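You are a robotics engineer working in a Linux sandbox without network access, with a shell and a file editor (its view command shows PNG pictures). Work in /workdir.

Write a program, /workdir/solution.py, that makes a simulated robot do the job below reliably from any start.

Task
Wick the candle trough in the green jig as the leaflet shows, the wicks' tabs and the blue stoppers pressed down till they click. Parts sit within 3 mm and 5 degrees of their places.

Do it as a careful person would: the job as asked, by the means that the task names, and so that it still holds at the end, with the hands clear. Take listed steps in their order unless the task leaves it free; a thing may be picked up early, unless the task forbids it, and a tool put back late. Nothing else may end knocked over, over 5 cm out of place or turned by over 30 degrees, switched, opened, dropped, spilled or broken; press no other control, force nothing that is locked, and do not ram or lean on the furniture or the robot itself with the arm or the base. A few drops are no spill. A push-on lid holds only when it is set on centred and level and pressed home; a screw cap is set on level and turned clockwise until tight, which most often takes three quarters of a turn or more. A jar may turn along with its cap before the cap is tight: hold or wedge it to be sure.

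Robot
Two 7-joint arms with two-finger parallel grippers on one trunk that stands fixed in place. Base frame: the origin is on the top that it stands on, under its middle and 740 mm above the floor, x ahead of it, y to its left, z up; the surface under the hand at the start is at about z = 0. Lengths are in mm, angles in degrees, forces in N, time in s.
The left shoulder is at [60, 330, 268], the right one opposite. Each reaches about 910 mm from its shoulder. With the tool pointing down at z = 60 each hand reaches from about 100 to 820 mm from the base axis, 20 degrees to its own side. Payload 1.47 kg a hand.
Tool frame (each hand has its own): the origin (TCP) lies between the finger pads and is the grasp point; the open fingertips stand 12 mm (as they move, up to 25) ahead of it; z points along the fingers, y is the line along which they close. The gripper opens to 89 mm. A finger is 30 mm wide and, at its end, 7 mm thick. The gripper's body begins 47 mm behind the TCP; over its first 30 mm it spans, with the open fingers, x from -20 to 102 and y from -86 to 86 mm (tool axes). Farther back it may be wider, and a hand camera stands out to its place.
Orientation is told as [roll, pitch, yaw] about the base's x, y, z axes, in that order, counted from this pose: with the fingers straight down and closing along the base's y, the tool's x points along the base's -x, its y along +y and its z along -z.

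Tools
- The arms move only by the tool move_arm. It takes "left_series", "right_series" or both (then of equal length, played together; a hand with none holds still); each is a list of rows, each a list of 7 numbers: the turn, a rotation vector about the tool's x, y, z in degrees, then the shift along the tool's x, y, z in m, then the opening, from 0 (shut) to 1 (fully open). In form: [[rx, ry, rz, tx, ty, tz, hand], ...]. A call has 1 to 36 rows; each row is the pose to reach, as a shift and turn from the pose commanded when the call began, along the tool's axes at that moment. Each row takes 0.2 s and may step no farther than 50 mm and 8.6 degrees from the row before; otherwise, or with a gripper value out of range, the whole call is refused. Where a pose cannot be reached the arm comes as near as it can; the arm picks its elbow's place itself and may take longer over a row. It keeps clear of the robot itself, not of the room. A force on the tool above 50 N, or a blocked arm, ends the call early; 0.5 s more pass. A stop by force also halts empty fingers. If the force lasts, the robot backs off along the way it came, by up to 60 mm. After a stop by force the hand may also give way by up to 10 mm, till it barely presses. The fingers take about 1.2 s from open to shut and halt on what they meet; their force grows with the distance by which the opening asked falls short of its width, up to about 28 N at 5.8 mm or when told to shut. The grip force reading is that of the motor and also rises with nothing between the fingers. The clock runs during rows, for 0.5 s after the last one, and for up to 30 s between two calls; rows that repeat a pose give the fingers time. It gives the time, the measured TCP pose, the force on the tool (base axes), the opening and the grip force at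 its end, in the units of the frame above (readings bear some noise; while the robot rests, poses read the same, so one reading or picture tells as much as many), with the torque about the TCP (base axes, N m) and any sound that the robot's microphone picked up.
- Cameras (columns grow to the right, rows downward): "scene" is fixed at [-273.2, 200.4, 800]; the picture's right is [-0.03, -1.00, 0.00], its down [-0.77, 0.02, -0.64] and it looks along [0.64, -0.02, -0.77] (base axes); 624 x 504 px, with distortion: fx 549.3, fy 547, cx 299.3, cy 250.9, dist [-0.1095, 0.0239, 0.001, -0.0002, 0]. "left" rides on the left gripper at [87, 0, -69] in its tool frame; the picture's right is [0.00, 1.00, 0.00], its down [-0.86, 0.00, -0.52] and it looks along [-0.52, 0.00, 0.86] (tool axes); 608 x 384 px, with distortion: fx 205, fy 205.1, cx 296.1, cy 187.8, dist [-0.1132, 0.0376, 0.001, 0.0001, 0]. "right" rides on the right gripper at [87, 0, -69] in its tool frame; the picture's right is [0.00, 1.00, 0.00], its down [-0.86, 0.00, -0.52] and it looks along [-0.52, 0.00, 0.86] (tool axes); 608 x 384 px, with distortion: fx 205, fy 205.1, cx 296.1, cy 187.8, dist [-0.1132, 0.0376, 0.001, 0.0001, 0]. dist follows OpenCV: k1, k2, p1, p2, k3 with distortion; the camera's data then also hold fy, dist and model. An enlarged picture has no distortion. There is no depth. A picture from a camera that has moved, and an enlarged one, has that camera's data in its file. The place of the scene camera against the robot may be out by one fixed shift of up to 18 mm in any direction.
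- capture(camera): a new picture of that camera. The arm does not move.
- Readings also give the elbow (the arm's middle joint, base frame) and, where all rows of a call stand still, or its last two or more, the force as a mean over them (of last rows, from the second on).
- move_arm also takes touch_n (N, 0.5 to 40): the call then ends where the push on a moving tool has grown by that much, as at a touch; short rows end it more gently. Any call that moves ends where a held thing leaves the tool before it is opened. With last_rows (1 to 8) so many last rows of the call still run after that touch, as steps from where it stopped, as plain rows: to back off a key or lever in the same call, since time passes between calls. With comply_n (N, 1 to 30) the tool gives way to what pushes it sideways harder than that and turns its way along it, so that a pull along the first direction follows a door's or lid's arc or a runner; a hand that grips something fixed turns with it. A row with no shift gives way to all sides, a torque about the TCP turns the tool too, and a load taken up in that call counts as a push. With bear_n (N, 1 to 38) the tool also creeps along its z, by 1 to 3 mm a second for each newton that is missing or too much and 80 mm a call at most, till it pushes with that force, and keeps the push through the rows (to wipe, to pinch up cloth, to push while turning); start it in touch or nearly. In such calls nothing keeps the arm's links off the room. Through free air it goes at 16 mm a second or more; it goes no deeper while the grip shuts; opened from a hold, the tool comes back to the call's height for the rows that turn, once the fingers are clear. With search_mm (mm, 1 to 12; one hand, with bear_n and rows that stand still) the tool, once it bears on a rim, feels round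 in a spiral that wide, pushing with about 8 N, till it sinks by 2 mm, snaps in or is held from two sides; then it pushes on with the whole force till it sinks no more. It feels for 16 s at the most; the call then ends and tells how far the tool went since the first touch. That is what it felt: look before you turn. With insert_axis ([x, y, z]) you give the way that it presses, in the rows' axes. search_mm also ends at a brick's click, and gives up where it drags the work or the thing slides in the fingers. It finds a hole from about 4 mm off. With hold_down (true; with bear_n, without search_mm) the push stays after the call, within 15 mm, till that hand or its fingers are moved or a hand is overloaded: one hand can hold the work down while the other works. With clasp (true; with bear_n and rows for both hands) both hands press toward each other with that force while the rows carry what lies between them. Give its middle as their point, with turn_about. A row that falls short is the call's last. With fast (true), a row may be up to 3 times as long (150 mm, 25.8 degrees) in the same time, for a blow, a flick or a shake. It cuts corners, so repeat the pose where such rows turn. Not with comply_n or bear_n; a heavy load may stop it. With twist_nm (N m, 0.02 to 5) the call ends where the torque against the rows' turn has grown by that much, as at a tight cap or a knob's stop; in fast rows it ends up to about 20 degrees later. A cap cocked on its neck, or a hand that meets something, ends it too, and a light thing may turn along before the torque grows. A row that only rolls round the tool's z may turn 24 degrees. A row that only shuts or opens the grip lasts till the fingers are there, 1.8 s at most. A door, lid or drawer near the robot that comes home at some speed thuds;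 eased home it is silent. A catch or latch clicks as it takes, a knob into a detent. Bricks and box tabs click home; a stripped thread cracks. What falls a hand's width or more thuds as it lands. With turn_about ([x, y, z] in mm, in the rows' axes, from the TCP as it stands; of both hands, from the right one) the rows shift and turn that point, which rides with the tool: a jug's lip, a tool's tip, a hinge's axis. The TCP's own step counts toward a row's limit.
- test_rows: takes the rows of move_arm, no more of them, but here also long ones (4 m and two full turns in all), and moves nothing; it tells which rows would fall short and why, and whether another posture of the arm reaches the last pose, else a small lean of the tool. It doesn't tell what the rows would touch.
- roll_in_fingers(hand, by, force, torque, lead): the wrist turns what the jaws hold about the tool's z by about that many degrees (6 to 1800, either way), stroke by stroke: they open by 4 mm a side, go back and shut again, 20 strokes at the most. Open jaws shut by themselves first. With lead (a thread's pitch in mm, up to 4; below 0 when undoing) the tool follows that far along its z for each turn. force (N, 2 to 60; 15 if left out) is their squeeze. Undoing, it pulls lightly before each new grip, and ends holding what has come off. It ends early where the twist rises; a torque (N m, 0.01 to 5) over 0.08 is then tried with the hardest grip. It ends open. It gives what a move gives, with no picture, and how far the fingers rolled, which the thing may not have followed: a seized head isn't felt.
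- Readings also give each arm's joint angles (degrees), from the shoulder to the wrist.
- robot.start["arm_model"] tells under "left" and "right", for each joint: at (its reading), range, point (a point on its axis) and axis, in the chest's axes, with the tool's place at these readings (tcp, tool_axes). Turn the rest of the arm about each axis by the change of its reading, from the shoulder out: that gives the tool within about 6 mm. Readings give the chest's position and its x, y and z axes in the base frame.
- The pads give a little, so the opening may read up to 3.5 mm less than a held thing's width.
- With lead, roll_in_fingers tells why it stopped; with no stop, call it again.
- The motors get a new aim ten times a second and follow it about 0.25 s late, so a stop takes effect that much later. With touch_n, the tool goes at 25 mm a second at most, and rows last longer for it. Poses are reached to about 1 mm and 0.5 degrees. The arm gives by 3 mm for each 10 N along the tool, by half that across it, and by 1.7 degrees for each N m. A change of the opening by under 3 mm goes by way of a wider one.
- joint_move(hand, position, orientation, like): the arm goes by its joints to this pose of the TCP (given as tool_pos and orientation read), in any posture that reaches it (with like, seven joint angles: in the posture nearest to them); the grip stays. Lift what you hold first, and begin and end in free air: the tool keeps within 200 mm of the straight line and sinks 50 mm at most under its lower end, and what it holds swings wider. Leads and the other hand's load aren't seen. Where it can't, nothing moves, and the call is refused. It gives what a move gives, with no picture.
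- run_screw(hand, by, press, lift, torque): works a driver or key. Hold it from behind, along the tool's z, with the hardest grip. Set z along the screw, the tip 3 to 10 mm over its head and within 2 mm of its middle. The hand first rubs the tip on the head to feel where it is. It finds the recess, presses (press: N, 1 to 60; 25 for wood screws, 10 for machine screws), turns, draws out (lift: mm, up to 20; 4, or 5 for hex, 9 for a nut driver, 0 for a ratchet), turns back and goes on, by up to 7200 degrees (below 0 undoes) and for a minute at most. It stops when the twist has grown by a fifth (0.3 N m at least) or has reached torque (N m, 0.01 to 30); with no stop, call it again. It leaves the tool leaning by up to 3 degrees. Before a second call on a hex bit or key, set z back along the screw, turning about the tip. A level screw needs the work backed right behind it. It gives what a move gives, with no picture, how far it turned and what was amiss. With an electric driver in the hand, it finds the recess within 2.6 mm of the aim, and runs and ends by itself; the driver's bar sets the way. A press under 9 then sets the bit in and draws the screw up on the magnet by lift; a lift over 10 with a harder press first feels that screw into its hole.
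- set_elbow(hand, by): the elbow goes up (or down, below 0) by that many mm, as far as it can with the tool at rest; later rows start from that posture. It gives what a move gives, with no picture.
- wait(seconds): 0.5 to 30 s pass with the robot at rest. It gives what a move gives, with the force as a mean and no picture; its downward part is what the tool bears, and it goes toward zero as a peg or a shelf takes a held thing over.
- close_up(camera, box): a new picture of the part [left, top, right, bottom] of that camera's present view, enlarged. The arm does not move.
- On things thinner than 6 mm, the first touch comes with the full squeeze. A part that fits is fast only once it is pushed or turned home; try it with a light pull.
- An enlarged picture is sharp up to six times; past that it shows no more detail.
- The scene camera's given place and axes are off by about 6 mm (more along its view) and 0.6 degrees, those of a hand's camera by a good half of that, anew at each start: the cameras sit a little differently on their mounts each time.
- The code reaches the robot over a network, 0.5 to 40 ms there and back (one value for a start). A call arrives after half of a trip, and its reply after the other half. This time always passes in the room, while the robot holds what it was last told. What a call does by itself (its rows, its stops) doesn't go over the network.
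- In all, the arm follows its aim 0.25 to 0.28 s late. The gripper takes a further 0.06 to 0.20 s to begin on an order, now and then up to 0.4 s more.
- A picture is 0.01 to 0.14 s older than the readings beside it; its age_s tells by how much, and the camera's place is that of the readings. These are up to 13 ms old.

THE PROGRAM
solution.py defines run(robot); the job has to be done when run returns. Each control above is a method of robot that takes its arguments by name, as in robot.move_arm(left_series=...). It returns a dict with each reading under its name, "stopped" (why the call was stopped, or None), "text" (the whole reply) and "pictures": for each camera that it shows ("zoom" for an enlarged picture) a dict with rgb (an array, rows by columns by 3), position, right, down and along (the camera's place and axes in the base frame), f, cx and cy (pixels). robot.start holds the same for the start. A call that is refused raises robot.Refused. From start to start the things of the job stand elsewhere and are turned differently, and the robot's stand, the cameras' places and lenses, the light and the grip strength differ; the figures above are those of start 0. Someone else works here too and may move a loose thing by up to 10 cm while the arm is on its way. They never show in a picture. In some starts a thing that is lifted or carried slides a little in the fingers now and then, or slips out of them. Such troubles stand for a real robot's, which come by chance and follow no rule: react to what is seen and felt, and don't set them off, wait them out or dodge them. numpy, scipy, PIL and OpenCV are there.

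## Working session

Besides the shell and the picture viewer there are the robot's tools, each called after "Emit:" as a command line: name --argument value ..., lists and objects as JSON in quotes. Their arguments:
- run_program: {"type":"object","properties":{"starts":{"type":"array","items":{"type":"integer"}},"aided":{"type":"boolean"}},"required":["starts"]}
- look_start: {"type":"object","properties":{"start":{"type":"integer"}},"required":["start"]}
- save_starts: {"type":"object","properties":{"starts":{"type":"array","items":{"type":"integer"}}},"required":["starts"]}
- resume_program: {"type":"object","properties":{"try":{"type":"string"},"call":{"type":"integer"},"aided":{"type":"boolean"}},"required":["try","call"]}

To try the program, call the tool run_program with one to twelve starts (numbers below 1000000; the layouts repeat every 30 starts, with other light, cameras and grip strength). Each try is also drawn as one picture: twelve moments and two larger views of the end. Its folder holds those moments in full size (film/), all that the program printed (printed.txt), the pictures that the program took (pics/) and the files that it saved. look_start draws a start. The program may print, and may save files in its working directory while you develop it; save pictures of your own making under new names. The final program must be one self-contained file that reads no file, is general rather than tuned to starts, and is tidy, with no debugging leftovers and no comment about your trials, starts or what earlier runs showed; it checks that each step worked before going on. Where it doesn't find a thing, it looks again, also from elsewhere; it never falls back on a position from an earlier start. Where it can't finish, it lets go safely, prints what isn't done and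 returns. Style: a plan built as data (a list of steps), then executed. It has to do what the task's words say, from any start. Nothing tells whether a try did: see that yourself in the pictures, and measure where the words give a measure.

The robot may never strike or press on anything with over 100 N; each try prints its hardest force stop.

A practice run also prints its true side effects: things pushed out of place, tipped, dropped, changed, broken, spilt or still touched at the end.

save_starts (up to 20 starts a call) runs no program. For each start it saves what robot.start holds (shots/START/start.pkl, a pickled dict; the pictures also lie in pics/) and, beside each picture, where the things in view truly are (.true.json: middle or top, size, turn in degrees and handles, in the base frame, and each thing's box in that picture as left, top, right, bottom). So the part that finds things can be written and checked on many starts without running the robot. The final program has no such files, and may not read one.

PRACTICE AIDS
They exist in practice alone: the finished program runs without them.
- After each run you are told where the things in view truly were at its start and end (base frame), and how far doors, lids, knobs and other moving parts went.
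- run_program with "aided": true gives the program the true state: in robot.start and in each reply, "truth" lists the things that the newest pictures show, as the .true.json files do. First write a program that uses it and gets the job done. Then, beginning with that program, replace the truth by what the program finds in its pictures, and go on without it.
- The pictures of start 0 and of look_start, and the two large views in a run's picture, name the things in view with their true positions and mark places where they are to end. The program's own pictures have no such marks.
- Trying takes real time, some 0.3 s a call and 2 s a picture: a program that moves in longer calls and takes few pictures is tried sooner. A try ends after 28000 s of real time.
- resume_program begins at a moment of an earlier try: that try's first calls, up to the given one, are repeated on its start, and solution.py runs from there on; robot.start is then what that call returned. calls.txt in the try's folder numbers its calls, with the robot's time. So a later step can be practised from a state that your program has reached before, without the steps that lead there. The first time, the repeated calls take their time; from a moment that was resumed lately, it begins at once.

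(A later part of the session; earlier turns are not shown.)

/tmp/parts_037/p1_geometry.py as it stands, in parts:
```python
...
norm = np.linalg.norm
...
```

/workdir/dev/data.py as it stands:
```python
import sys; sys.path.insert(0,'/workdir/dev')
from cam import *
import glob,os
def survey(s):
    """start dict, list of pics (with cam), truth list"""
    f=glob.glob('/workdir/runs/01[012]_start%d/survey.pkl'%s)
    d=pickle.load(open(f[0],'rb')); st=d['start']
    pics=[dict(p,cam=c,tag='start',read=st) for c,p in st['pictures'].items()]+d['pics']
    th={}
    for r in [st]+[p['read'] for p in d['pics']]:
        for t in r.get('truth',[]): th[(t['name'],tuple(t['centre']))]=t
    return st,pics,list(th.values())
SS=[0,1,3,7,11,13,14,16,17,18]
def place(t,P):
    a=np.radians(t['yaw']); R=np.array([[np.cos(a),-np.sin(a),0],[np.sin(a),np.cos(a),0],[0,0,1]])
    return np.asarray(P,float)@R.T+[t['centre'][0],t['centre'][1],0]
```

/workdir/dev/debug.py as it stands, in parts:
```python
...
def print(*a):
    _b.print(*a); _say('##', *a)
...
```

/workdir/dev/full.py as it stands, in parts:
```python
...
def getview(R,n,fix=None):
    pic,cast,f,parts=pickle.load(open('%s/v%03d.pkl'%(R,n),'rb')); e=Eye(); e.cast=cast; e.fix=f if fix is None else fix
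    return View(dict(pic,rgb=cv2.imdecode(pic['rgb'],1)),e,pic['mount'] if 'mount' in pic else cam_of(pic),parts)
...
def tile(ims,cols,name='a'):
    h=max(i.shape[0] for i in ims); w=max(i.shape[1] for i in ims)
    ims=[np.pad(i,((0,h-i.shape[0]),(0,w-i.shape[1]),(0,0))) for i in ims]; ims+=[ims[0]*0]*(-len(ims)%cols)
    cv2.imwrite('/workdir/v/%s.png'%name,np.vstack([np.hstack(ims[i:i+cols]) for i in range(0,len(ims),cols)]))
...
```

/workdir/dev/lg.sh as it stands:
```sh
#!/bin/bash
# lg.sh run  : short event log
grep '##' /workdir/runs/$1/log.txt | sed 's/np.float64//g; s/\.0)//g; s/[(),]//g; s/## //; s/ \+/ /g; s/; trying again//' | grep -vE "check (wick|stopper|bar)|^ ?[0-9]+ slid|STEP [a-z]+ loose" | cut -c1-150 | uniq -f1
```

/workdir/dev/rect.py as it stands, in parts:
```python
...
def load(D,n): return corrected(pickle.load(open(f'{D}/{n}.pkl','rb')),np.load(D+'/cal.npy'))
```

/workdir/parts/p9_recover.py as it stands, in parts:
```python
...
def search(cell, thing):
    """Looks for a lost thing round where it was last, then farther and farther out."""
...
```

Emit:
run_program --starts '[218,98,68,93,99,69,90,60,91,61,62,94]' --aided true

```text
start 218: the program ran to its end; ended at 487 s after 362 calls; force stops 0; side effects: none; picture: runs/041_start218/film.png
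truly, at the start (base frame, mm): candle trough middle [633.0, 340.0, 23.0], turned -111.0 degrees; centring bar middle [475.0, 478.0, 16.0], turned -123.0 degrees; trough wick middle [205.0, -33.0, 51.0], turned -165.0 degrees; wick stopper middle [139.0, 170.0, 18.0], turned -161.0 degrees; trough wick middle [162.0, -45.0, 51.0], turned -165.0 degrees; wick stopper middle [96.0, 157.0, 18.0], turned -161.0 degrees; trough wick middle [118.0, -56.0, 51.0], turned -165.0 degrees; wick stopper middle [53.0, 144.0, 18.0], turned -161.0 degrees; leaflet middle [621.0, 57.0, 133.0], turned -134.0 degrees; wick holder middle [162.0, -45.0, 7.0], turned -165.0 degrees; bar rest middle [464.0, 485.0, 6.0], turned -123.0 degrees
truly, at the end (base frame, mm): candle trough middle [328.0, 203.0, 35.0], turned -135.0 degrees; centring bar middle [328.0, 203.0, 62.0], turned -135.0 degrees; trough wick middle [289.0, 164.0, 62.0], turned -135.0 degrees; wick stopper middle [289.0, 164.0, 70.0], turned 130.0 degrees; trough wick middle [328.0, 203.0, 62.0], turned -135.0 degrees; wick stopper middle [328.0, 203.0, 70.0], turned 143.0 degrees; trough wick middle [367.0, 242.0, 62.0], turned -105.0 degrees; wick stopper middle [366.0, 242.0, 70.0], turned -79.0 degrees; stopper holder middle [96.0, 157.0, 7.0], turned -163.0 degrees; leaflet middle [621.0, 57.0, 133.0], turned -134.0 degrees; wick holder middle [162.0, -44.0, 7.0], turned -165.0 degrees; bar rest middle [464.0, 485.0, 6.0], turned -123.0 degrees
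The trough is wicked.
real time 491

start 98: the program ran to its end; ended at 1114 s after 759 calls; force stops 0; side effects: none; picture: runs/041_start98/film.png
truly, at the start (base frame, mm): candle trough middle [633.0, 340.0, 23.0], turned -111.0 degrees; centring bar middle [475.0, 478.0, 16.0], turned -123.0 degrees; trough wick middle [205.0, -33.0, 51.0], turned -165.0 degrees; wick stopper middle [139.0, 170.0, 18.0], turned -161.0 degrees; trough wick middle [162.0, -45.0, 51.0], turned -165.0 degrees; wick stopper middle [96.0, 157.0, 18.0], turned -161.0 degrees; trough wick middle [118.0, -56.0, 51.0], turned -165.0 degrees; wick stopper middle [53.0, 144.0, 18.0], turned -161.0 degrees; leaflet middle [621.0, 57.0, 133.0], turned -134.0 degrees; stopper holder middle [96.0, 157.0, 7.0], turned -163.0 degrees
truly, at the end (base frame, mm): candle trough middle [327.0, 202.0, 35.0], turned -135.0 degrees; centring bar middle [475.0, 478.0, 16.0], turned -123.0 degrees; trough wick middle [366.0, 242.0, 62.0], turned -165.0 degrees; wick stopper middle [139.0, 170.0, 18.0], turned -161.0 degrees; trough wick middle [327.0, 202.0, 62.0], turned 166.0 degrees; wick stopper middle [96.0, 157.0, 18.0], turned -161.0 degrees; trough wick middle [145.0, -44.0, 59.0], turned -162.0 degrees; wick stopper middle [53.0, 144.0, 18.0], turned -161.0 degrees; stopper holder middle [96.0, 157.0, 7.0], turned -163.0 degrees; wick holder middle [162.0, -46.0, 7.0], turned -165.0 degrees
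the trough is not where it was; trying again
the wick left the fingers; trying again
DROPPED wick; trying again
the wick is not where it was; trying again
the wick is not where it was; trying again
the wick left the fingers; trying again
no hand can take the wick and seat it; trying again
no hand can take the wick and seat it; trying again
no hand can take the wick and seat it; trying again
no hand can take the wick and seat it; trying again
no hand can take the wick and seat it; trying again
no hand can take the wick and seat it; trying again
no hand can take the wick and seat it; trying again
no hand can take the wick and seat it; trying again
no hand can take the wick and seat it; trying again
no hand can take the wick and seat it; trying again
no hand can take the wick and seat it; trying again
no hand can take the wick and seat it; trying again
Stopped, as the wick could not be put in. Not done: wick, bar, stopper, stopper, stopper
real time 1118

start 68: the program ran to its end; ended at 809 s after 551 calls; force stops 0; side effects: none; picture: runs/041_start68/film.png
truly, at the start (base frame, mm): candle trough middle [633.0, 340.0, 23.0], turned -111.0 degrees; centring bar middle [475.0, 478.0, 16.0], turned -123.0 degrees; trough wick middle [205.0, -33.0, 51.0], turned -165.0 degrees; wick stopper middle [139.0, 170.0, 18.0], turned -161.0 degrees; trough wick middle [162.0, -45.0, 51.0], turned -165.0 degrees; wick stopper middle [96.0, 157.0, 18.0], turned -161.0 degrees; trough wick middle [118.0, -56.0, 51.0], turned -165.0 degrees; wick stopper middle [53.0, 144.0, 18.0], turned -161.0 degrees; bar rest middle [464.0, 485.0, 6.0], turned -123.0 degrees; leaflet middle [621.0, 57.0, 133.0], turned -134.0 degrees; wick holder middle [162.0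, -45.0, 7.0], turned -165.0 degrees
truly, at the end (base frame, mm): candle trough middle [328.0, 202.0, 35.0], turned -135.0 degrees; centring bar middle [328.0, 202.0, 62.0], turned -135.0 degrees; trough wick middle [289.0, 163.0, 62.0], turned -52.0 degrees; wick stopper middle [328.0, 202.0, 70.0], turned 130.0 degrees; trough wick middle [328.0, 202.0, 62.0], turned -105.0 degrees; wick stopper middle [366.0, 241.0, 70.0], turned 150.0 degrees; trough wick middle [367.0, 241.0, 62.0], turned -105.0 degrees; wick stopper middle [289.0, 163.0, 70.0], turned -176.0 degrees; stopper holder middle [96.0, 157.0, 7.0], turned -162.0 degrees; leaflet middle [621.0, 57.0, 133.0], turned -134.0 degrees; wick holder middle [162.0, -44.0, 7.0], turned -165.0 degrees; bar rest middle [464.0, 485.0, 6.0], turned -123.0 degrees
DROPPED wick; trying again
DROPPED stopper; trying again
The trough is wicked.
real time 817

start 93: the program ran to its end; ended at 860 s after 595 calls; force stops 0; side effects: none; picture: runs/041_start93/film.png
truly, at the start (base frame, mm): candle trough middle [620.0, 303.0, 23.0], turned -112.0 degrees; centring bar middle [472.0, 490.0, 16.0], turned -144.0 degrees; trough wick middle [184.0, 15.0, 51.0], turned -136.0 degrees; wick stopper middle [163.0, 131.0, 18.0], turned -155.0 degrees; trough wick middle [152.0, -17.0, 51.0], turned -136.0 degrees; trough wick middle [120.0, -48.0, 51.0], turned -136.0 degrees; leaflet middle [459.0, -23.0, 133.0], turned -122.0 degrees; bar rest middle [464.0, 500.0, 6.0], turned -144.0 degrees
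truly, at the end (base frame, mm): candle trough middle [328.0, 203.0, 35.0], turned -135.0 degrees; centring bar middle [328.0, 203.0, 62.0], turned -135.0 degrees; trough wick middle [289.0, 164.0, 62.0], turned -46.0 degrees; wick stopper middle [289.0, 164.0, 70.0], turned -174.0 degrees; trough wick middle [328.0, 203.0, 62.0], turned -105.0 degrees; wick stopper middle [328.0, 203.0, 70.0], turned -95.0 degrees; trough wick middle [366.0, 242.0, 62.0], turned -75.0 degrees; wick stopper middle [367.0, 242.0, 70.0], turned -95.0 degrees; leaflet middle [459.0, -23.0, 133.0], turned -122.0 degrees; stopper holder middle [122.0, 114.0, 7.0], turned -157.0 degrees; wick holder middle [151.0, -16.0, 7.0], turned -135.0 degrees; bar rest middle [464.0, 500.0, 6.0], turned -144.0 degrees
DROPPED wick; trying again
the wick left the fingers; trying again
DROPPED stopper; trying again
The trough is wicked.
real time 857

start 99: the program ran to its end; ended at 707 s after 491 calls; force stops 0; side effects: none; picture: runs/041_start99/film.png
truly, at the start (base frame, mm): candle trough middle [518.0, 281.0, 23.0], turned -128.0 degrees; centring bar middle [365.0, 459.0, 16.0], turned -152.0 degrees; trough wick middle [246.0, 41.0, 51.0], turned -161.0 degrees; wick stopper middle [169.0, 163.0, 18.0], turned -144.0 degrees; trough wick middle [203.0, 26.0, 51.0], turned -161.0 degrees; wick stopper middle [132.0, 138.0, 18.0], turned -144.0 degrees; trough wick middle [161.0, 11.0, 51.0], turned -161.0 degrees; wick stopper middle [94.0, 113.0, 18.0], turned -144.0 degrees; leaflet middle [524.0, -28.0, 133.0], turned -140.0 degrees; bar rest middle [359.0, 470.0, 6.0], turned -152.0 degrees; wick holder middle [203.0, 26.0, 7.0], turned -161.0 degrees
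truly, at the end (base frame, mm): candle trough middle [328.0, 203.0, 35.0], turned -135.0 degrees; centring bar middle [328.0, 203.0, 62.0], turned -135.0 degrees; trough wick middle [328.0, 203.0, 62.0], turned -165.0 degrees; wick stopper middle [328.0, 203.0, 70.0], turned -151.0 degrees; trough wick middle [367.0, 242.0, 62.0], turned -165.0 degrees; wick stopper middle [289.0, 164.0, 70.0], turned 14.0 degrees; trough wick middle [289.0, 164.0, 62.0], turned -73.0 degrees; wick stopper middle [367.0, 242.0, 70.0], turned 179.0 degrees; stopper holder middle [131.0, 138.0, 7.0], turned -146.0 degrees; wick holder middle [203.0, 25.0, 7.0], turned -161.0 degrees; leaflet middle [524.0, -28.0, 133.0], turned -140.0 degrees; bar rest middle [359.0, 470.0, 6.0], turned -152.0 degrees
DROPPED wick; trying again
DROPPED stopper; trying again
The trough is wicked.
real time 734

start 69: the program ran to its end; ended at 1081 s after 709 calls; force stops 0; side effects: none; picture: runs/041_start69/film.png
truly, at the start (base frame, mm): candle trough middle [518.0, 281.0, 23.0], turned -128.0 degrees; centring bar middle [365.0, 459.0, 16.0], turned -152.0 degrees; trough wick middle [246.0, 41.0, 51.0], turned -161.0 degrees; wick stopper middle [169.0, 163.0, 18.0], turned -144.0 degrees; trough wick middle [203.0, 26.0, 51.0], turned -161.0 degrees; wick stopper middle [132.0, 138.0, 18.0], turned -144.0 degrees; trough wick middle [161.0, 11.0, 51.0], turned -161.0 degrees; wick stopper middle [94.0, 113.0, 18.0], turned -144.0 degrees; leaflet middle [524.0, -28.0, 133.0], turned -140.0 degrees; bar rest middle [359.0, 470.0, 6.0], turned -152.0 degrees; wick holder middle [203.0, 26.0, 7.0], turned -161.0 degrees
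truly, at the end (base frame, mm): candle trough middle [327.0, 203.0, 35.0], turned -135.0 degrees; centring bar middle [327.0, 203.0, 62.0], turned -135.0 degrees; trough wick middle [288.0, 164.0, 62.0], turned 48.0 degrees; wick stopper middle [288.0, 164.0, 70.0], turned 152.0 degrees; trough wick middle [327.0, 203.0, 62.0], turned -135.0 degrees; wick stopper middle [327.0, 203.0, 70.0], turned -75.0 degrees; trough wick middle [365.0, 242.0, 62.0], turned -105.0 degrees; wick stopper middle [366.0, 242.0, 70.0], turned -82.0 degrees; stopper holder middle [132.0, 138.0, 7.0], turned -146.0 degrees; wick holder middle [203.0, 26.0, 7.0], turned -161.0 degrees; leaflet middle [524.0, -28.0, 133.0], turned -140.0 degrees; bar rest middle [359.0, 470.0, 6.0], turned -152.0 degrees
DROPPED wick; trying again
the wick left the fingers; trying again
DROPPED stopper; trying again
The trough is wicked.
real time 1063

start 90: the program ran to its end; ended at 1029 s after 659 calls; force stops 0; side effects: none; picture: runs/041_start90/film.png
truly, at the start (base frame, mm): candle trough middle [565.0, 360.0, 23.0], turned -95.0 degrees; centring bar middle [376.0, 417.0, 16.0], turned -140.0 degrees; trough wick middle [160.0, 1.0, 51.0], turned -109.0 degrees; wick stopper middle [147.0, 175.0, 18.0], turned -130.0 degrees; trough wick middle [146.0, -41.0, 51.0], turned -109.0 degrees; wick stopper middle [117.0, 142.0, 18.0], turned -130.0 degrees; trough wick middle [131.0, -84.0, 51.0], turned -109.0 degrees; wick stopper middle [87.0, 109.0, 18.0], turned -130.0 degrees; leaflet middle [429.0, -7.0, 133.0], turned -138.0 degrees; bar rest middle [368.0, 427.0, 6.0], turned -140.0 degrees; wick holder middle [146.0, -41.0, 7.0], turned -109.0 degrees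; stopper holder middle [117.0, 142.0, 7.0], turned -132.0 degrees
truly, at the end (base frame, mm): candle trough middle [327.0, 203.0, 35.0], turned -135.0 degrees; centring bar middle [327.0, 203.0, 62.0], turned -135.0 degrees; trough wick middle [327.0, 203.0, 62.0], turned -104.0 degrees; wick stopper middle [327.0, 203.0, 70.0], turned -103.0 degrees; trough wick middle [289.0, 164.0, 62.0], turned 108.0 degrees; wick stopper middle [366.0, 242.0, 70.0], turned -93.0 degrees; trough wick middle [366.0, 243.0, 62.0], turned -45.0 degrees; wick stopper middle [288.0, 164.0, 70.0], turned -180.0 degrees; leaflet middle [429.0, -7.0, 133.0], turned -138.0 degrees; stopper holder middle [117.0, 142.0, 7.0], turned -132.0 degrees; bar rest middle [368.0, 427.0, 6.0], turned -140.0 degrees; wick holder middle [146.0, -41.0, 7.0], turned -109.0 degrees
DROPPED wick; trying again
the fingers did not close on the wick; trying again
the wick left the fingers; trying again
DROPPED stopper; trying again
the stopper left the fingers; trying again
The trough is wicked.
real time 1008

start 60: the program ran to its end; ended at 734 s after 519 calls; force stops 0; side effects: none; picture: runs/041_start60/film.png
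truly, at the start (base frame, mm): candle trough middle [565.0, 360.0, 23.0], turned -95.0 degrees; centring bar middle [376.0, 417.0, 16.0], turned -140.0 degrees; trough wick middle [160.0, 1.0, 51.0], turned -109.0 degrees; wick stopper middle [147.0, 175.0, 18.0], turned -130.0 degrees; trough wick middle [146.0, -41.0, 51.0], turned -109.0 degrees; wick stopper middle [117.0, 142.0, 18.0], turned -130.0 degrees; wick stopper middle [87.0, 109.0, 18.0], turned -130.0 degrees; leaflet middle [429.0, -7.0, 133.0], turned -138.0 degrees; bar rest middle [368.0, 427.0, 6.0], turned -140.0 degrees; wick holder middle [146.0, -41.0, 7.0], turned -109.0 degrees
truly, at the end (base frame, mm): candle trough middle [328.0, 203.0, 35.0], turned -135.0 degrees; centring bar middle [328.0, 203.0, 62.0], turned -135.0 degrees; trough wick middle [289.0, 164.0, 62.0], turned 50.0 degrees; wick stopper middle [289.0, 164.0, 70.0], turned -125.0 degrees; trough wick middle [328.0, 203.0, 62.0], turned -75.0 degrees; wick stopper middle [328.0, 203.0, 70.0], turned -132.0 degrees; trough wick middle [366.0, 242.0, 62.0], turned -45.0 degrees; wick stopper middle [366.0, 242.0, 70.0], turned 130.0 degrees; leaflet middle [429.0, -7.0, 133.0], turned -138.0 degrees; stopper holder middle [117.0, 142.0, 7.0], turned -132.0 degrees; bar rest middle [368.0, 427.0, 6.0], turned -140.0 degrees; wick holder middle [145.0, -41.0, 7.0], turned -109.0 degrees
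DROPPED wick; trying again
DROPPED stopper; trying again
The trough is wicked.
real time 733

start 91: the program ran to its end; ended at 911 s after 601 calls; force stops 0; side effects: none; picture: runs/041_start91/film.png
truly, at the start (base frame, mm): candle trough middle [169.0, 25.0, 23.0], turned -29.0 degrees; centring bar middle [-12.0, -117.0, 16.0], turned -49.0 degrees; trough wick middle [542.0, -268.0, 51.0], turned -65.0 degrees; wick stopper middle [232.0, -387.0, 18.0], turned -7.0 degrees; trough wick middle [561.0, -309.0, 51.0], turned -65.0 degrees; wick stopper middle [276.0, -394.0, 18.0], turned -7.0 degrees; trough wick middle [580.0, -350.0, 51.0], turned -65.0 degrees; wick stopper middle [321.0, -401.0, 18.0], turned -7.0 degrees; leaflet middle [548.0, 20.0, 133.0], turned -48.0 degrees; stopper holder middle [276.0, -394.0, 7.0], turned -9.0 degrees; wick holder middle [561.0, -309.0, 7.0], turned -65.0 degrees
truly, at the end (base frame, mm): candle trough middle [291.0, -168.0, 35.0], turned -45.0 degrees; centring bar middle [291.0, -168.0, 62.0], turned -45.0 degrees; trough wick middle [253.0, -129.0, 62.0], turned 103.0 degrees; wick stopper middle [291.0, -168.0, 70.0], turned 56.0 degrees; trough wick middle [291.0, -168.0, 62.0], turned -44.0 degrees; wick stopper middle [330.0, -206.0, 70.0], turned 15.0 degrees; trough wick middle [330.0, -207.0, 62.0], turned -45.0 degrees; wick stopper middle [252.0, -129.0, 70.0], turned 89.0 degrees; stopper holder middle [276.0, -399.0, 7.0], turned -12.0 degrees; leaflet middle [548.0, 20.0, 133.0], turned -48.0 degrees; wick holder middle [561.0, -309.0, 7.0], turned -65.0 degrees; bar rest middle [-22.0, -126.0, 6.0], turned -49.0 degrees
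the trough left the fingers; trying again
DROPPED wick; trying again
DROPPED stopper; trying again
the stopper left the fingers; trying again
The trough is wicked.
real time 912

start 61: the program ran to its end; ended at 597 s after 427 calls; force stops 0; side effects: none; picture: runs/041_start61/film.png
truly, at the start (base frame, mm): candle trough middle [169.0, 25.0, 23.0], turned -29.0 degrees; centring bar middle [-12.0, -117.0, 16.0], turned -49.0 degrees; trough wick middle [542.0, -268.0, 51.0], turned -65.0 degrees; wick stopper middle [232.0, -387.0, 18.0], turned -7.0 degrees; trough wick middle [561.0, -309.0, 51.0], turned -65.0 degrees; wick stopper middle [276.0, -394.0, 18.0], turned -7.0 degrees; trough wick middle [580.0, -350.0, 51.0], turned -65.0 degrees; wick stopper middle [321.0, -401.0, 18.0], turned -7.0 degrees; leaflet middle [548.0, 20.0, 133.0], turned -48.0 degrees; stopper holder middle [276.0, -394.0, 7.0], turned -9.0 degrees; wick holder middle [561.0, -309.0, 7.0], turned -65.0 degrees
truly, at the end (base frame, mm): candle trough middle [292.0, -168.0, 35.0], turned -45.0 degrees; centring bar middle [292.0, -168.0, 62.0], turned -45.0 degrees; trough wick middle [331.0, -207.0, 62.0], turned -54.0 degrees; wick stopper middle [331.0, -207.0, 70.0], turned -163.0 degrees; trough wick middle [292.0, -168.0, 62.0], turned -16.0 degrees; wick stopper middle [292.0, -168.0, 70.0], turned 61.0 degrees; trough wick middle [253.0, -128.0, 62.0], turned -16.0 degrees; wick stopper middle [253.0, -129.0, 70.0], turned 2.0 degrees; stopper holder middle [275.0, -394.0, 7.0], turned -9.0 degrees; leaflet middle [548.0, 20.0, 133.0], turned -48.0 degrees; bar rest middle [-22.0, -126.0, 6.0], turned -49.0 degrees; wick holder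 middle [560.0, -309.0, 7.0], turned -65.0 degrees
DROPPED wick; trying again
DROPPED stopper; trying again
The trough is wicked.
real time 601

start 62: the program ran to its end; ended at 857 s after 579 calls; force stops 0; side effects: none; picture: runs/041_start62/film.png
truly, at the start (base frame, mm): candle trough middle [576.0, 392.0, 23.0], turned -155.0 degrees; centring bar middle [434.0, 446.0, 16.0], turned -136.0 degrees; trough wick middle [268.0, 47.0, 51.0], turned -141.0 degrees; wick stopper middle [134.0, 235.0, 18.0], turned -107.0 degrees; trough wick middle [234.0, 19.0, 51.0], turned -141.0 degrees; wick stopper middle [119.0, 193.0, 18.0], turned -107.0 degrees; trough wick middle [199.0, -10.0, 51.0], turned -141.0 degrees; wick stopper middle [105.0, 150.0, 18.0], turned -107.0 degrees; leaflet middle [554.0, -8.0, 133.0], turned -145.0 degrees; bar rest middle [425.0, 455.0, 6.0], turned -136.0 degrees; wick holder middle [234.0, 19.0, 7.0], turned -141.0 degrees
truly, at the end (base frame, mm): candle trough middle [328.0, 203.0, 35.0], turned -135.0 degrees; centring bar middle [328.0, 203.0, 62.0], turned -135.0 degrees; trough wick middle [289.0, 164.0, 62.0], turned -66.0 degrees; wick stopper middle [328.0, 203.0, 70.0], turned -137.0 degrees; trough wick middle [328.0, 203.0, 62.0], turned -105.0 degrees; wick stopper middle [289.0, 164.0, 70.0], turned 2.0 degrees; trough wick middle [366.0, 242.0, 62.0], turned -105.0 degrees; wick stopper middle [367.0, 242.0, 70.0], turned -75.0 degrees; wick holder middle [234.0, 20.0, 7.0], turned -141.0 degrees; stopper holder middle [119.0, 193.0, 7.0], turned -109.0 degrees; leaflet middle [554.0, -8.0, 133.0], turned -145.0 degrees; bar rest middle [425.0, 455.0, 6.0], turned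 -136.0 degrees
DROPPED wick; trying again
the fingers did not close on the wick; trying again
DROPPED stopper; trying again
The trough is wicked.
real time 847

start 94: the program ran to its end; ended at 593 s after 371 calls; force stops 0; side effects: none; picture: runs/041_start94/film.png
truly, at the start (base frame, mm): candle trough middle [556.0, 303.0, 23.0], turned -110.0 degrees; centring bar middle [336.0, 450.0, 16.0], turned -121.0 degrees; trough wick middle [246.0, 45.0, 51.0], turned -159.0 degrees; wick stopper middle [123.0, 202.0, 18.0], turned -104.0 degrees; trough wick middle [204.0, 29.0, 51.0], turned -159.0 degrees; wick stopper middle [111.0, 159.0, 18.0], turned -104.0 degrees; trough wick middle [162.0, 13.0, 51.0], turned -159.0 degrees; wick stopper middle [99.0, 116.0, 18.0], turned -104.0 degrees; leaflet middle [520.0, -28.0, 133.0], turned -143.0 degrees; bar rest middle [325.0, 457.0, 6.0], turned -121.0 degrees; wick holder middle [204.0, 29.0, 7.0], turned -159.0 degrees
truly, at the end (base frame, mm): candle trough middle [327.0, 204.0, 35.0], turned -135.0 degrees; centring bar middle [336.0, 450.0, 16.0], turned -121.0 degrees; trough wick middle [327.0, 204.0, 62.0], turned -165.0 degrees; wick stopper middle [123.0, 202.0, 18.0], turned -104.0 degrees; trough wick middle [415.0, 380.0, 5.0], turned 90.0 degrees; wick stopper middle [111.0, 159.0, 18.0], turned -104.0 degrees; trough wick middle [366.0, 243.0, 62.0], turned -105.0 degrees; wick stopper middle [99.0, 116.0, 18.0], turned -104.0 degrees; bar rest middle [325.0, 457.0, 6.0], turned -121.0 degrees; stopper holder middle [111.0, 159.0, 7.0], turned -106.0 degrees; leaflet middle [520.0, -28.0, 133.0], turned -143.0 degrees; wick holder middle [204.0, 29.0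, 7.0], turned -159.0 degrees
DROPPED wick; trying again
a move of the left arm was refused: it found no way there; nothing moved; trying again
a move of the left arm was refused: it found no way there; nothing moved; trying again
a move of the left arm was refused: it found no way there; nothing moved; trying again
a move of the left arm was refused: it found no way there; nothing moved; trying again
a move of the left arm was refused: it found no way there; nothing moved; trying again
a move of the left arm was refused: it found no way there; nothing moved; trying again
a move of the left arm was refused: it found no way there; nothing moved; trying again
a move of the left arm was refused: it found no way there; nothing moved; trying again
a move of the left arm was refused: it found no way there; nothing moved; trying again
a move of the left arm was refused: it found no way there; nothing moved; trying again
a move of the left arm was refused: it found no way there; nothing moved; trying again
Stopped, as the wick could not be put in. Not done: wick, bar, stopper, stopper, stopper
real time 663
```

```bash
cd /workdir && dev/lg.sh 041_start98 | head -40; echo; dev/lg.sh 041_start94 | head -14;  grep -n -B9 -m1 "REFUSED" runs/041_start94/log.txt | cut -c1-190; grep -A12 -m1 "REFUSED" runs/041_start94/log.txt | cut -c1-190
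```

```text
 0 mode 0.0 SEED=3 _pick = pick; _DROP = {} def pick
 66 the trough is not where it was
 86 look_round h058 [633.03 339.43 0. ] 110 4
 173 the wick left the fingers
 191 look_round h126 [117.67 -57.69 0. ] 110 4
 210 look_round h139 [118.67 -56.69 10. ] 65.0 4
 212 stray wick True fallen [118.57 -57.12 36.01] lean 178 truth [119.0 -57.0 51.0]
 268 DROPPED wick
 285 look_round h193 [163.98 -42.09 0. ] 110 4
 305 look_round h205 [153.7 -93.76 10. ] 65.0 4
 313 stray wick True fallen [153.75 -93.87 11.54] lean 102 truth [154.0 -94.0 10.0]
 390 STEP wick fallen 'right' -7 0 7 2 lean 90
 400 the wick is not where it was
 415 look_round h261 [118.6 -55.64 0. ] 110 4
 431 look_round h274 [153.34 -94.55 10. ] 65.0 4
 434 stray wick True fallen [153.66 -94.09 11.64] lean 102 truth [154.0 -94.0 10.0]
 443 STEP wick fallen 'left' 10 0 -1 7 lean 90
 488 look_round h306 [300. 0. 0.] 110 4
 502 look_round h319 [322.84 -40.47 10. ] 65.0 4
 507 stray wick True fallen [322.79 -40.31 6.47] lean 95 truth [323.0 -40.0 5.0]
 515 STEP wick fallen 'left' 8 -0 -6 3 lean 0
 589 STEP wick fallen 'left' 10 -0 2 6 lean 90
 598 the wick is not where it was
 614 look_round h386 [161.17 -50.49 0. ] 110 4
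 632 look_round h398 [118.67 -58.49 10. ] 65.0 4
 635 stray wick True loose [118.73 -57.76 57.89] lean 0 truth [119.0 -58.0 51.0]
 659 the wick left the fingers
 677 look_round h426 [236.15 43.33 0. ] 110 4
 693 look_round h439 [126.58 146.06 10. ] 65.0 4
 696 stray wick True fallen [125.93 147.12 14.85] lean 90 truth [145.0 -44.0 59.0]
 703 no hand can take the wick and seat it
 725 look_round h453 [168.88 160.53 0. ] 110 4
 745 look_round h467 [124.21 146.81 10. ] 65.0 4
 748 stray wick True fallen [125.49 146.93 14.67] lean 90 truth [145.0 -44.0 59.0]
 754 no hand can take the wick and seat it
 775 look_round h483 [168.44 160.34 0. ] 110 4
 794 look_round h496 [ 78.65 132.35 10. ] 65.0 4
 797 stray wick True fallen [125.92 147.45 14.53] lean 90 truth [145.0 -44.0 59.0]
 801 no hand can take the wick and seat it
 814 look_round h510 [168.88 160.84 0. ] 110 4

 0 mode 0.0 SEED=5 _pick = pick; _DROP = {} def pick
 199 DROPPED wick
 217 look_round h144 [200.74 33.03 0. ] 110 4
 238 look_round h157 [229.57 -14.51 10. ] 65.0 4
 245 stray wick True fallen [228.89 -13.3 11.25] lean 102 truth [229.0 -13.0 10.0]
 330 STEP wick fallen 'right' -10 0 2 6 lean 90
 370 look_round h237 [380. 80. 0.] 110 4
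 387 look_round h249 [331.54 79.5 10. ] 65.0 4
 392 stray wick True fallen [333.96 79.77 6.72] lean 95 truth [334.0 80.0 5.0]
 400 STEP wick fallen 'right' 10 -0 1 4 lean 90
 439 look_round h277 [440. 140. 0.] 110 4
 458 look_round h291 [392.99 140.28 10. ] 65.0 4
 460 stray wick True fallen [394.9 140.17 6.37] lean 95 truth [395.0 140.0 5.0]
 472 STEP wick fallen 'left' -10 -0 1 2 lean 90
233- 536 333 joint l t506 [414.9, 380.8, 151.4] [  0 -12   0] F [-0.5, 0.7, 0.5] w 15.8 q [-33 -26  26 156  22  37 155] dq 2   
234- 537 ## look_round h335 [413.71 380.16  10.  ] 65.0 4
235- 542   fit031 wick q0.95 [  1.71   0.26 -45.11] y-0.0 l1.5 d [ 1.71  0.26 -0.11] 
236- 543   fit032 wick q0.77 [ -0.27   0.9  -46.85] y0.0 l1.3 d [-0.27  0.9  -1.85] 
237- 543 ## stray wick True fallen [415.56 379.93   5.89] lean 95 truth [415.0, 380.0, 5.0]
238- 548 ## STEP wick fallen ('left', np.float64(8.0), np.float64(-0.0), np.float64(-6.0), np.float64(11.0)) lean 0
239- 553 336 move_ l t516 [415.0, 380.7, 151.3] [  0 -12   0] F [0.0, 0.4, 0.0] w 23.9 n1   
240- 555 337 joint l t517 [424.4, 351.3, 158.6] [ -6 -27  -3] F [-0.8, -0.2, 0.8] w 23.9 q [-27 -30  25 163  51  27 130] dq 1   
241- 556 338 joint l t518 [413.4, 357.4, 161.4] [ -6 -39  -2] F [0.6, -0.3, 0.5] w 23.9 q [-21 -35  24 169  81  19 106] dq 1   
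242: 556 339 joint_move REFUSED it found no way there; nothing moved
 556 339 joint_move REFUSED it found no way there; nothing moved
 556 ## a move of the left arm was refused: it found no way there; nothing moved; trying again
 557 340 move_ l t520 [413.5, 357.3, 161.4] [ -6 -39  -2] F [0.1, -1.0, 0.0] w 44.0 n1   
 558 341 move_ l t521 [413.6, 356.1, 170.1] [ -6 -39  -2] F [-0.7, -0.2, -0.4] w 44.0 n4   
 562 ## STEP wick fallen ('left', np.float64(8.0), np.float64(-0.0), np.float64(-6.0), np.float64(11.0)) lean 0
 566 342 move_ l t527 [413.7, 356.1, 170.1] [ -6 -39  -2] F [0.3, -0.2, 0.8] w 24.0 n1   
 567 343 joint_move REFUSED it found no way there; nothing moved
 567 ## a move of the left arm was refused: it found no way there; nothing moved; trying again
 567 344 move_ l t529 [413.7, 356.1, 170.1] [ -6 -39  -2] F [0.1, 0.7, 0.0] w 44.1 n1   
 572 ## STEP wick fallen ('left', np.float64(8.0), np.float64(-0.0), np.float64(-6.0), np.float64(11.0)) lean 0
 576 345 move_ l t535 [413.7, 356.1, 170.0] [ -6 -39  -2] F [0.1, -0.1, 0.1] w 24.0 n1   
 576 346 joint_move REFUSED it found no way there; nothing moved
 576 ## a move of the left arm was refused: it found no way there; nothing moved; trying again
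```

```bash
cd /workdir && grep -n "fit\|##" runs/041_start98/log.txt | sed -n '/h126/,/DROPPED/p;/h398/,/no hand/p' | cut -c1-150 | head -30; cat > /tmp/a.py <<'E'
exec(open('/workdir/dev/full.py').read())
R='runs/041_start98'
ims=[]
for h in ('h439','h139'):
  d=pickle.load(open(R+'/%s.pkl'%h,'rb'))
  for n in d['views']:
    v=getview(R,n); im=np.ascontiguousarray(np.clip(v.rgb*1.1,0,255).astype('u1')[:,:,::-1]); ims.append(cv2.resize(im,None,fx=.66,fy=.66,interpolation=cv2.INTER_AREA))
tile(ims,4)
E
python /tmp/a.py
```

```text
86: 191 ## look_round h126 [117.67 -57.69   0.  ] 110 4
87: 191   fit016 wick holder q0.86 [161.85 -44.96   0.  ] y15.1 l0.0 d [0.32 0.16 0.  ] 
93: 210 ## look_round h139 [118.67 -56.69  10.  ] 65.0 4
94: 211   fit017 wick q0.52 [  0.36  -1.51 -39.74] y-0.0 l1.8 d [ 0.36 -1.51  5.26] 
95: 212   fit018 wick q0.55 [  0.42  -1.55 -48.48] y0.0 l1.9 d [ 0.42 -1.55 -3.48] 
96: 212 ## stray wick True fallen [118.57 -57.12  36.01] lean 178 truth [119.0, -57.0, 51.0]
97: 212 ## STEP wick loose ('right', np.float64(0.0), np.float64(0.0), np.float64(-10.0), np.float64(11.0)) lean 0
110: 247   fit019 jig q0.93 [327.35 202.83   0.  ] y44.8 l0.0 d [-0.01  0.05  0.  ] CAL [-3.45 -2.35  2.36] [ 0.14 -0.24  0.25]
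113: 254   fit020 pockets q0.98 [161.91 -44.97   0.  ] y14.9 l0.0 d [ 0.06 -0.01  0.  ] 
115: 258   fit021 pockets q0.99 [161.77 -45.09  -0.  ] y14.8 l0.0 d [-0.14 -0.12  0.  ] 
117: 261   fit022 pockets q0.99 [161.92 -45.19  -0.  ] y14.8 l0.0 d [ 0.15 -0.1   0.  ] 
122: 268 ## DROPPED wick; trying again
285: 632 ## look_round h398 [118.67 -58.49  10.  ] 65.0 4
286: 634   fit045 wick q0.63 [ -1.07   1.17 -50.29] y0.0 l0.3 d [-1.07  1.17 -5.29] 
287: 635   fit046 wick q0.74 [ -0.08  -1.39 -33.86] y0.0 l0.6 d [-0.08 -1.39 11.14] 
288: 635 ## stray wick True loose [118.73 -57.76  57.89] lean 0 truth [119.0, -58.0, 51.0]
289: 635 ## STEP wick loose ('left', np.float64(0.0), np.float64(0.0), np.float64(-10.0), np.float64(11.0)) lean 0
292: 642   fit047 wick q0.74 [ 0.04 -0.08  0.  ] y150.0 l0.0 d [ 0.04 -0.08  0.  ] 
294: 650   fit048 wick q0.70 [-0.28 -0.38  0.  ] y150.0 l0.0 d [-0.28 -0.38  0.  ] 
296: 654   fit049 wick q0.56 [-0.15  0.33  0.  ] y150.0 l0.0 d [-0.15  0.33  0.  ] 
300: 659 ## the wick left the fingers; trying again
307: 677 ## look_round h426 [236.15  43.33   0.  ] 110 4
308: 677   fit050 wick holder q0.81 [162.25 -45.94  -0.  ] y15.3 l0.0 d [ 0.79 -0.27  0.  ] 
314: 693 ## look_round h439 [126.58 146.06  10.  ] 65.0 4
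315: 696   fit051 wick q0.55 [ -0.45  -0.41 -42.97] y0.0 l0.6 d [-0.45 -0.41  2.03] 
316: 696   fit052 wick q0.54 [ -0.25   1.36 -45.98] y-0.0 l0.6 d [-0.25  1.36 -0.98] 
317: 696 ## stray wick True fallen [125.93 147.12  14.85] lean 90 truth [145.0, -44.0, 59.0]
318: 703 ## no hand can take the wick and seat it; trying again
```

View /workdir/v/a.png

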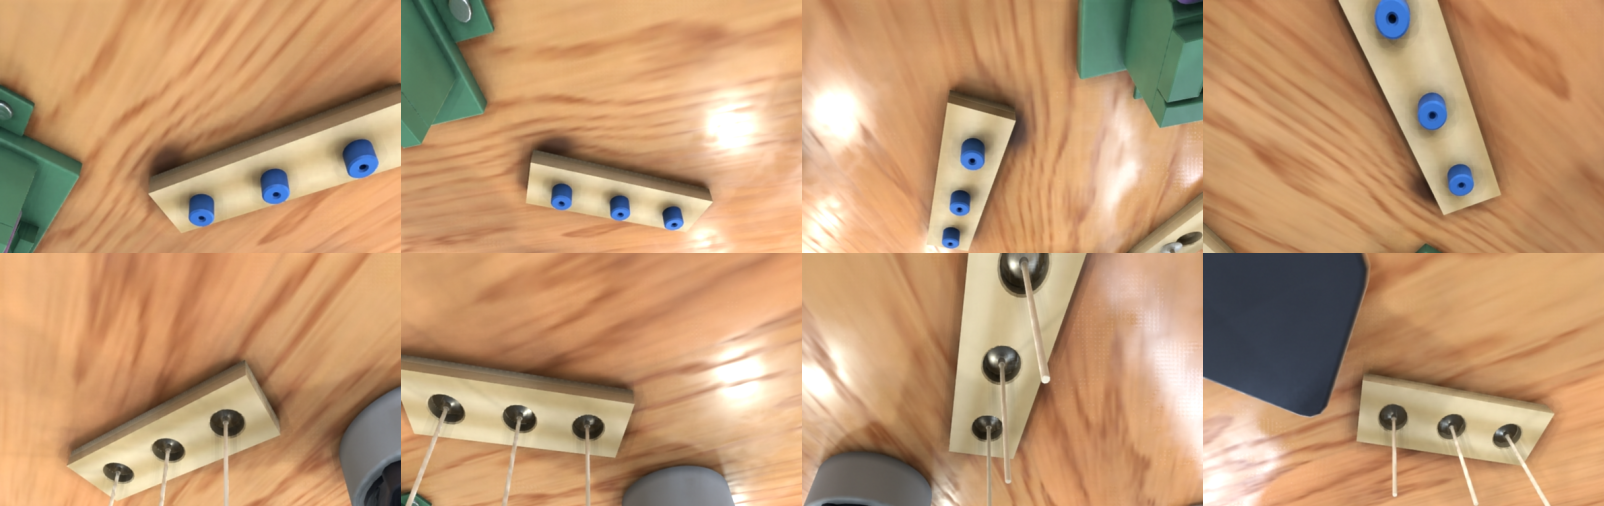

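```bash
cd /workdir && cat > /tmp/a.py <<'E'
import glob,re,numpy as np
out={}
for f in sorted(glob.glob('runs/0[34]*/log.txt')):
    q=[]
    for l in open(f):
        m=re.search(r'fit\d+ (wick|stopper) q([\d.]+)',l)
        if m: q.append(float(m[2]))
        if 'look_round' in l: q=[]
        m=re.search(r'## stray (\w+) (\w+) (\w+) \[([^\]]*)\] lean (\d+) truth \[([^\]]*)\]',l)
        if m and q:
            e=np.linalg.norm(np.array(m[4].split(),float)-np.array(m[6].split(','),float))
            k=(m[1],m[2],'ok' if e<5 else 'near' if e<20 else 'bad','stand' if int(m[5])<10 or int(m[5])>170 else 'lie')
            out.setdefault(k,[]).append((max(q),f[5:-8]))
for k,v in sorted(out.items()):
    v.sort(); print(k,len(v),[x[0] for x in v[:12]],'...',v[-1][0], sorted({x[1] for x in v[:4]}) if k[2]=='ok' else sorted({x[1] for x in v})[:8])
E
python /tmp/a.py
```

```text
('stopper', 'True', 'ok', 'lie') 54 [0.58, 0.62, 0.67, 0.67, 0.67, 0.68, 0.72, 0.73, 0.75, 0.76, 0.76, 0.77] ... 0.95 ['031_start9', '033_start41', '033_start46', '036_start77']
('stopper', 'True', 'ok', 'stand') 30 [0.64, 0.71, 0.73, 0.76, 0.79, 0.79, 0.82, 0.83, 0.83, 0.85, 0.85, 0.86] ... 0.99 ['033_start32', '036_start71', '036_start78', '041_start91']
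('wick', 'False', 'bad', 'stand') 1 [0.49] ... 0.49 ['036_start61']
('wick', 'True', 'bad', 'lie') 13 [0.54, 0.55, 0.55, 0.55, 0.55, 0.56, 0.56, 0.56, 0.56, 0.59, 0.62, 0.63] ... 0.78 ['030_start9', '041_start98']
('wick', 'True', 'near', 'lie') 1 [0.88] ... 0.88 ['040_start218']
('wick', 'True', 'near', 'stand') 8 [0.55, 0.65, 0.7, 0.71, 0.72, 0.74, 0.75, 0.8] ... 0.8 ['030_start6', '031_start11', '033_start31', '038_start102', '039_start225', '041_start98']
('wick', 'True', 'ok', 'lie') 122 [0.84, 0.85, 0.86, 0.87, 0.9, 0.91, 0.91, 0.91, 0.92, 0.92, 0.92, 0.92] ... 0.98 ['030_start19', '031_start19', '031_start6', '041_start69']
('wick', 'True', 'ok', 'stand') 27 [0.71, 0.75, 0.76, 0.76, 0.76, 0.77, 0.78, 0.78, 0.78, 0.79, 0.8, 0.81] ... 0.93 ['030_start16', '031_start14', '033_start34']
```

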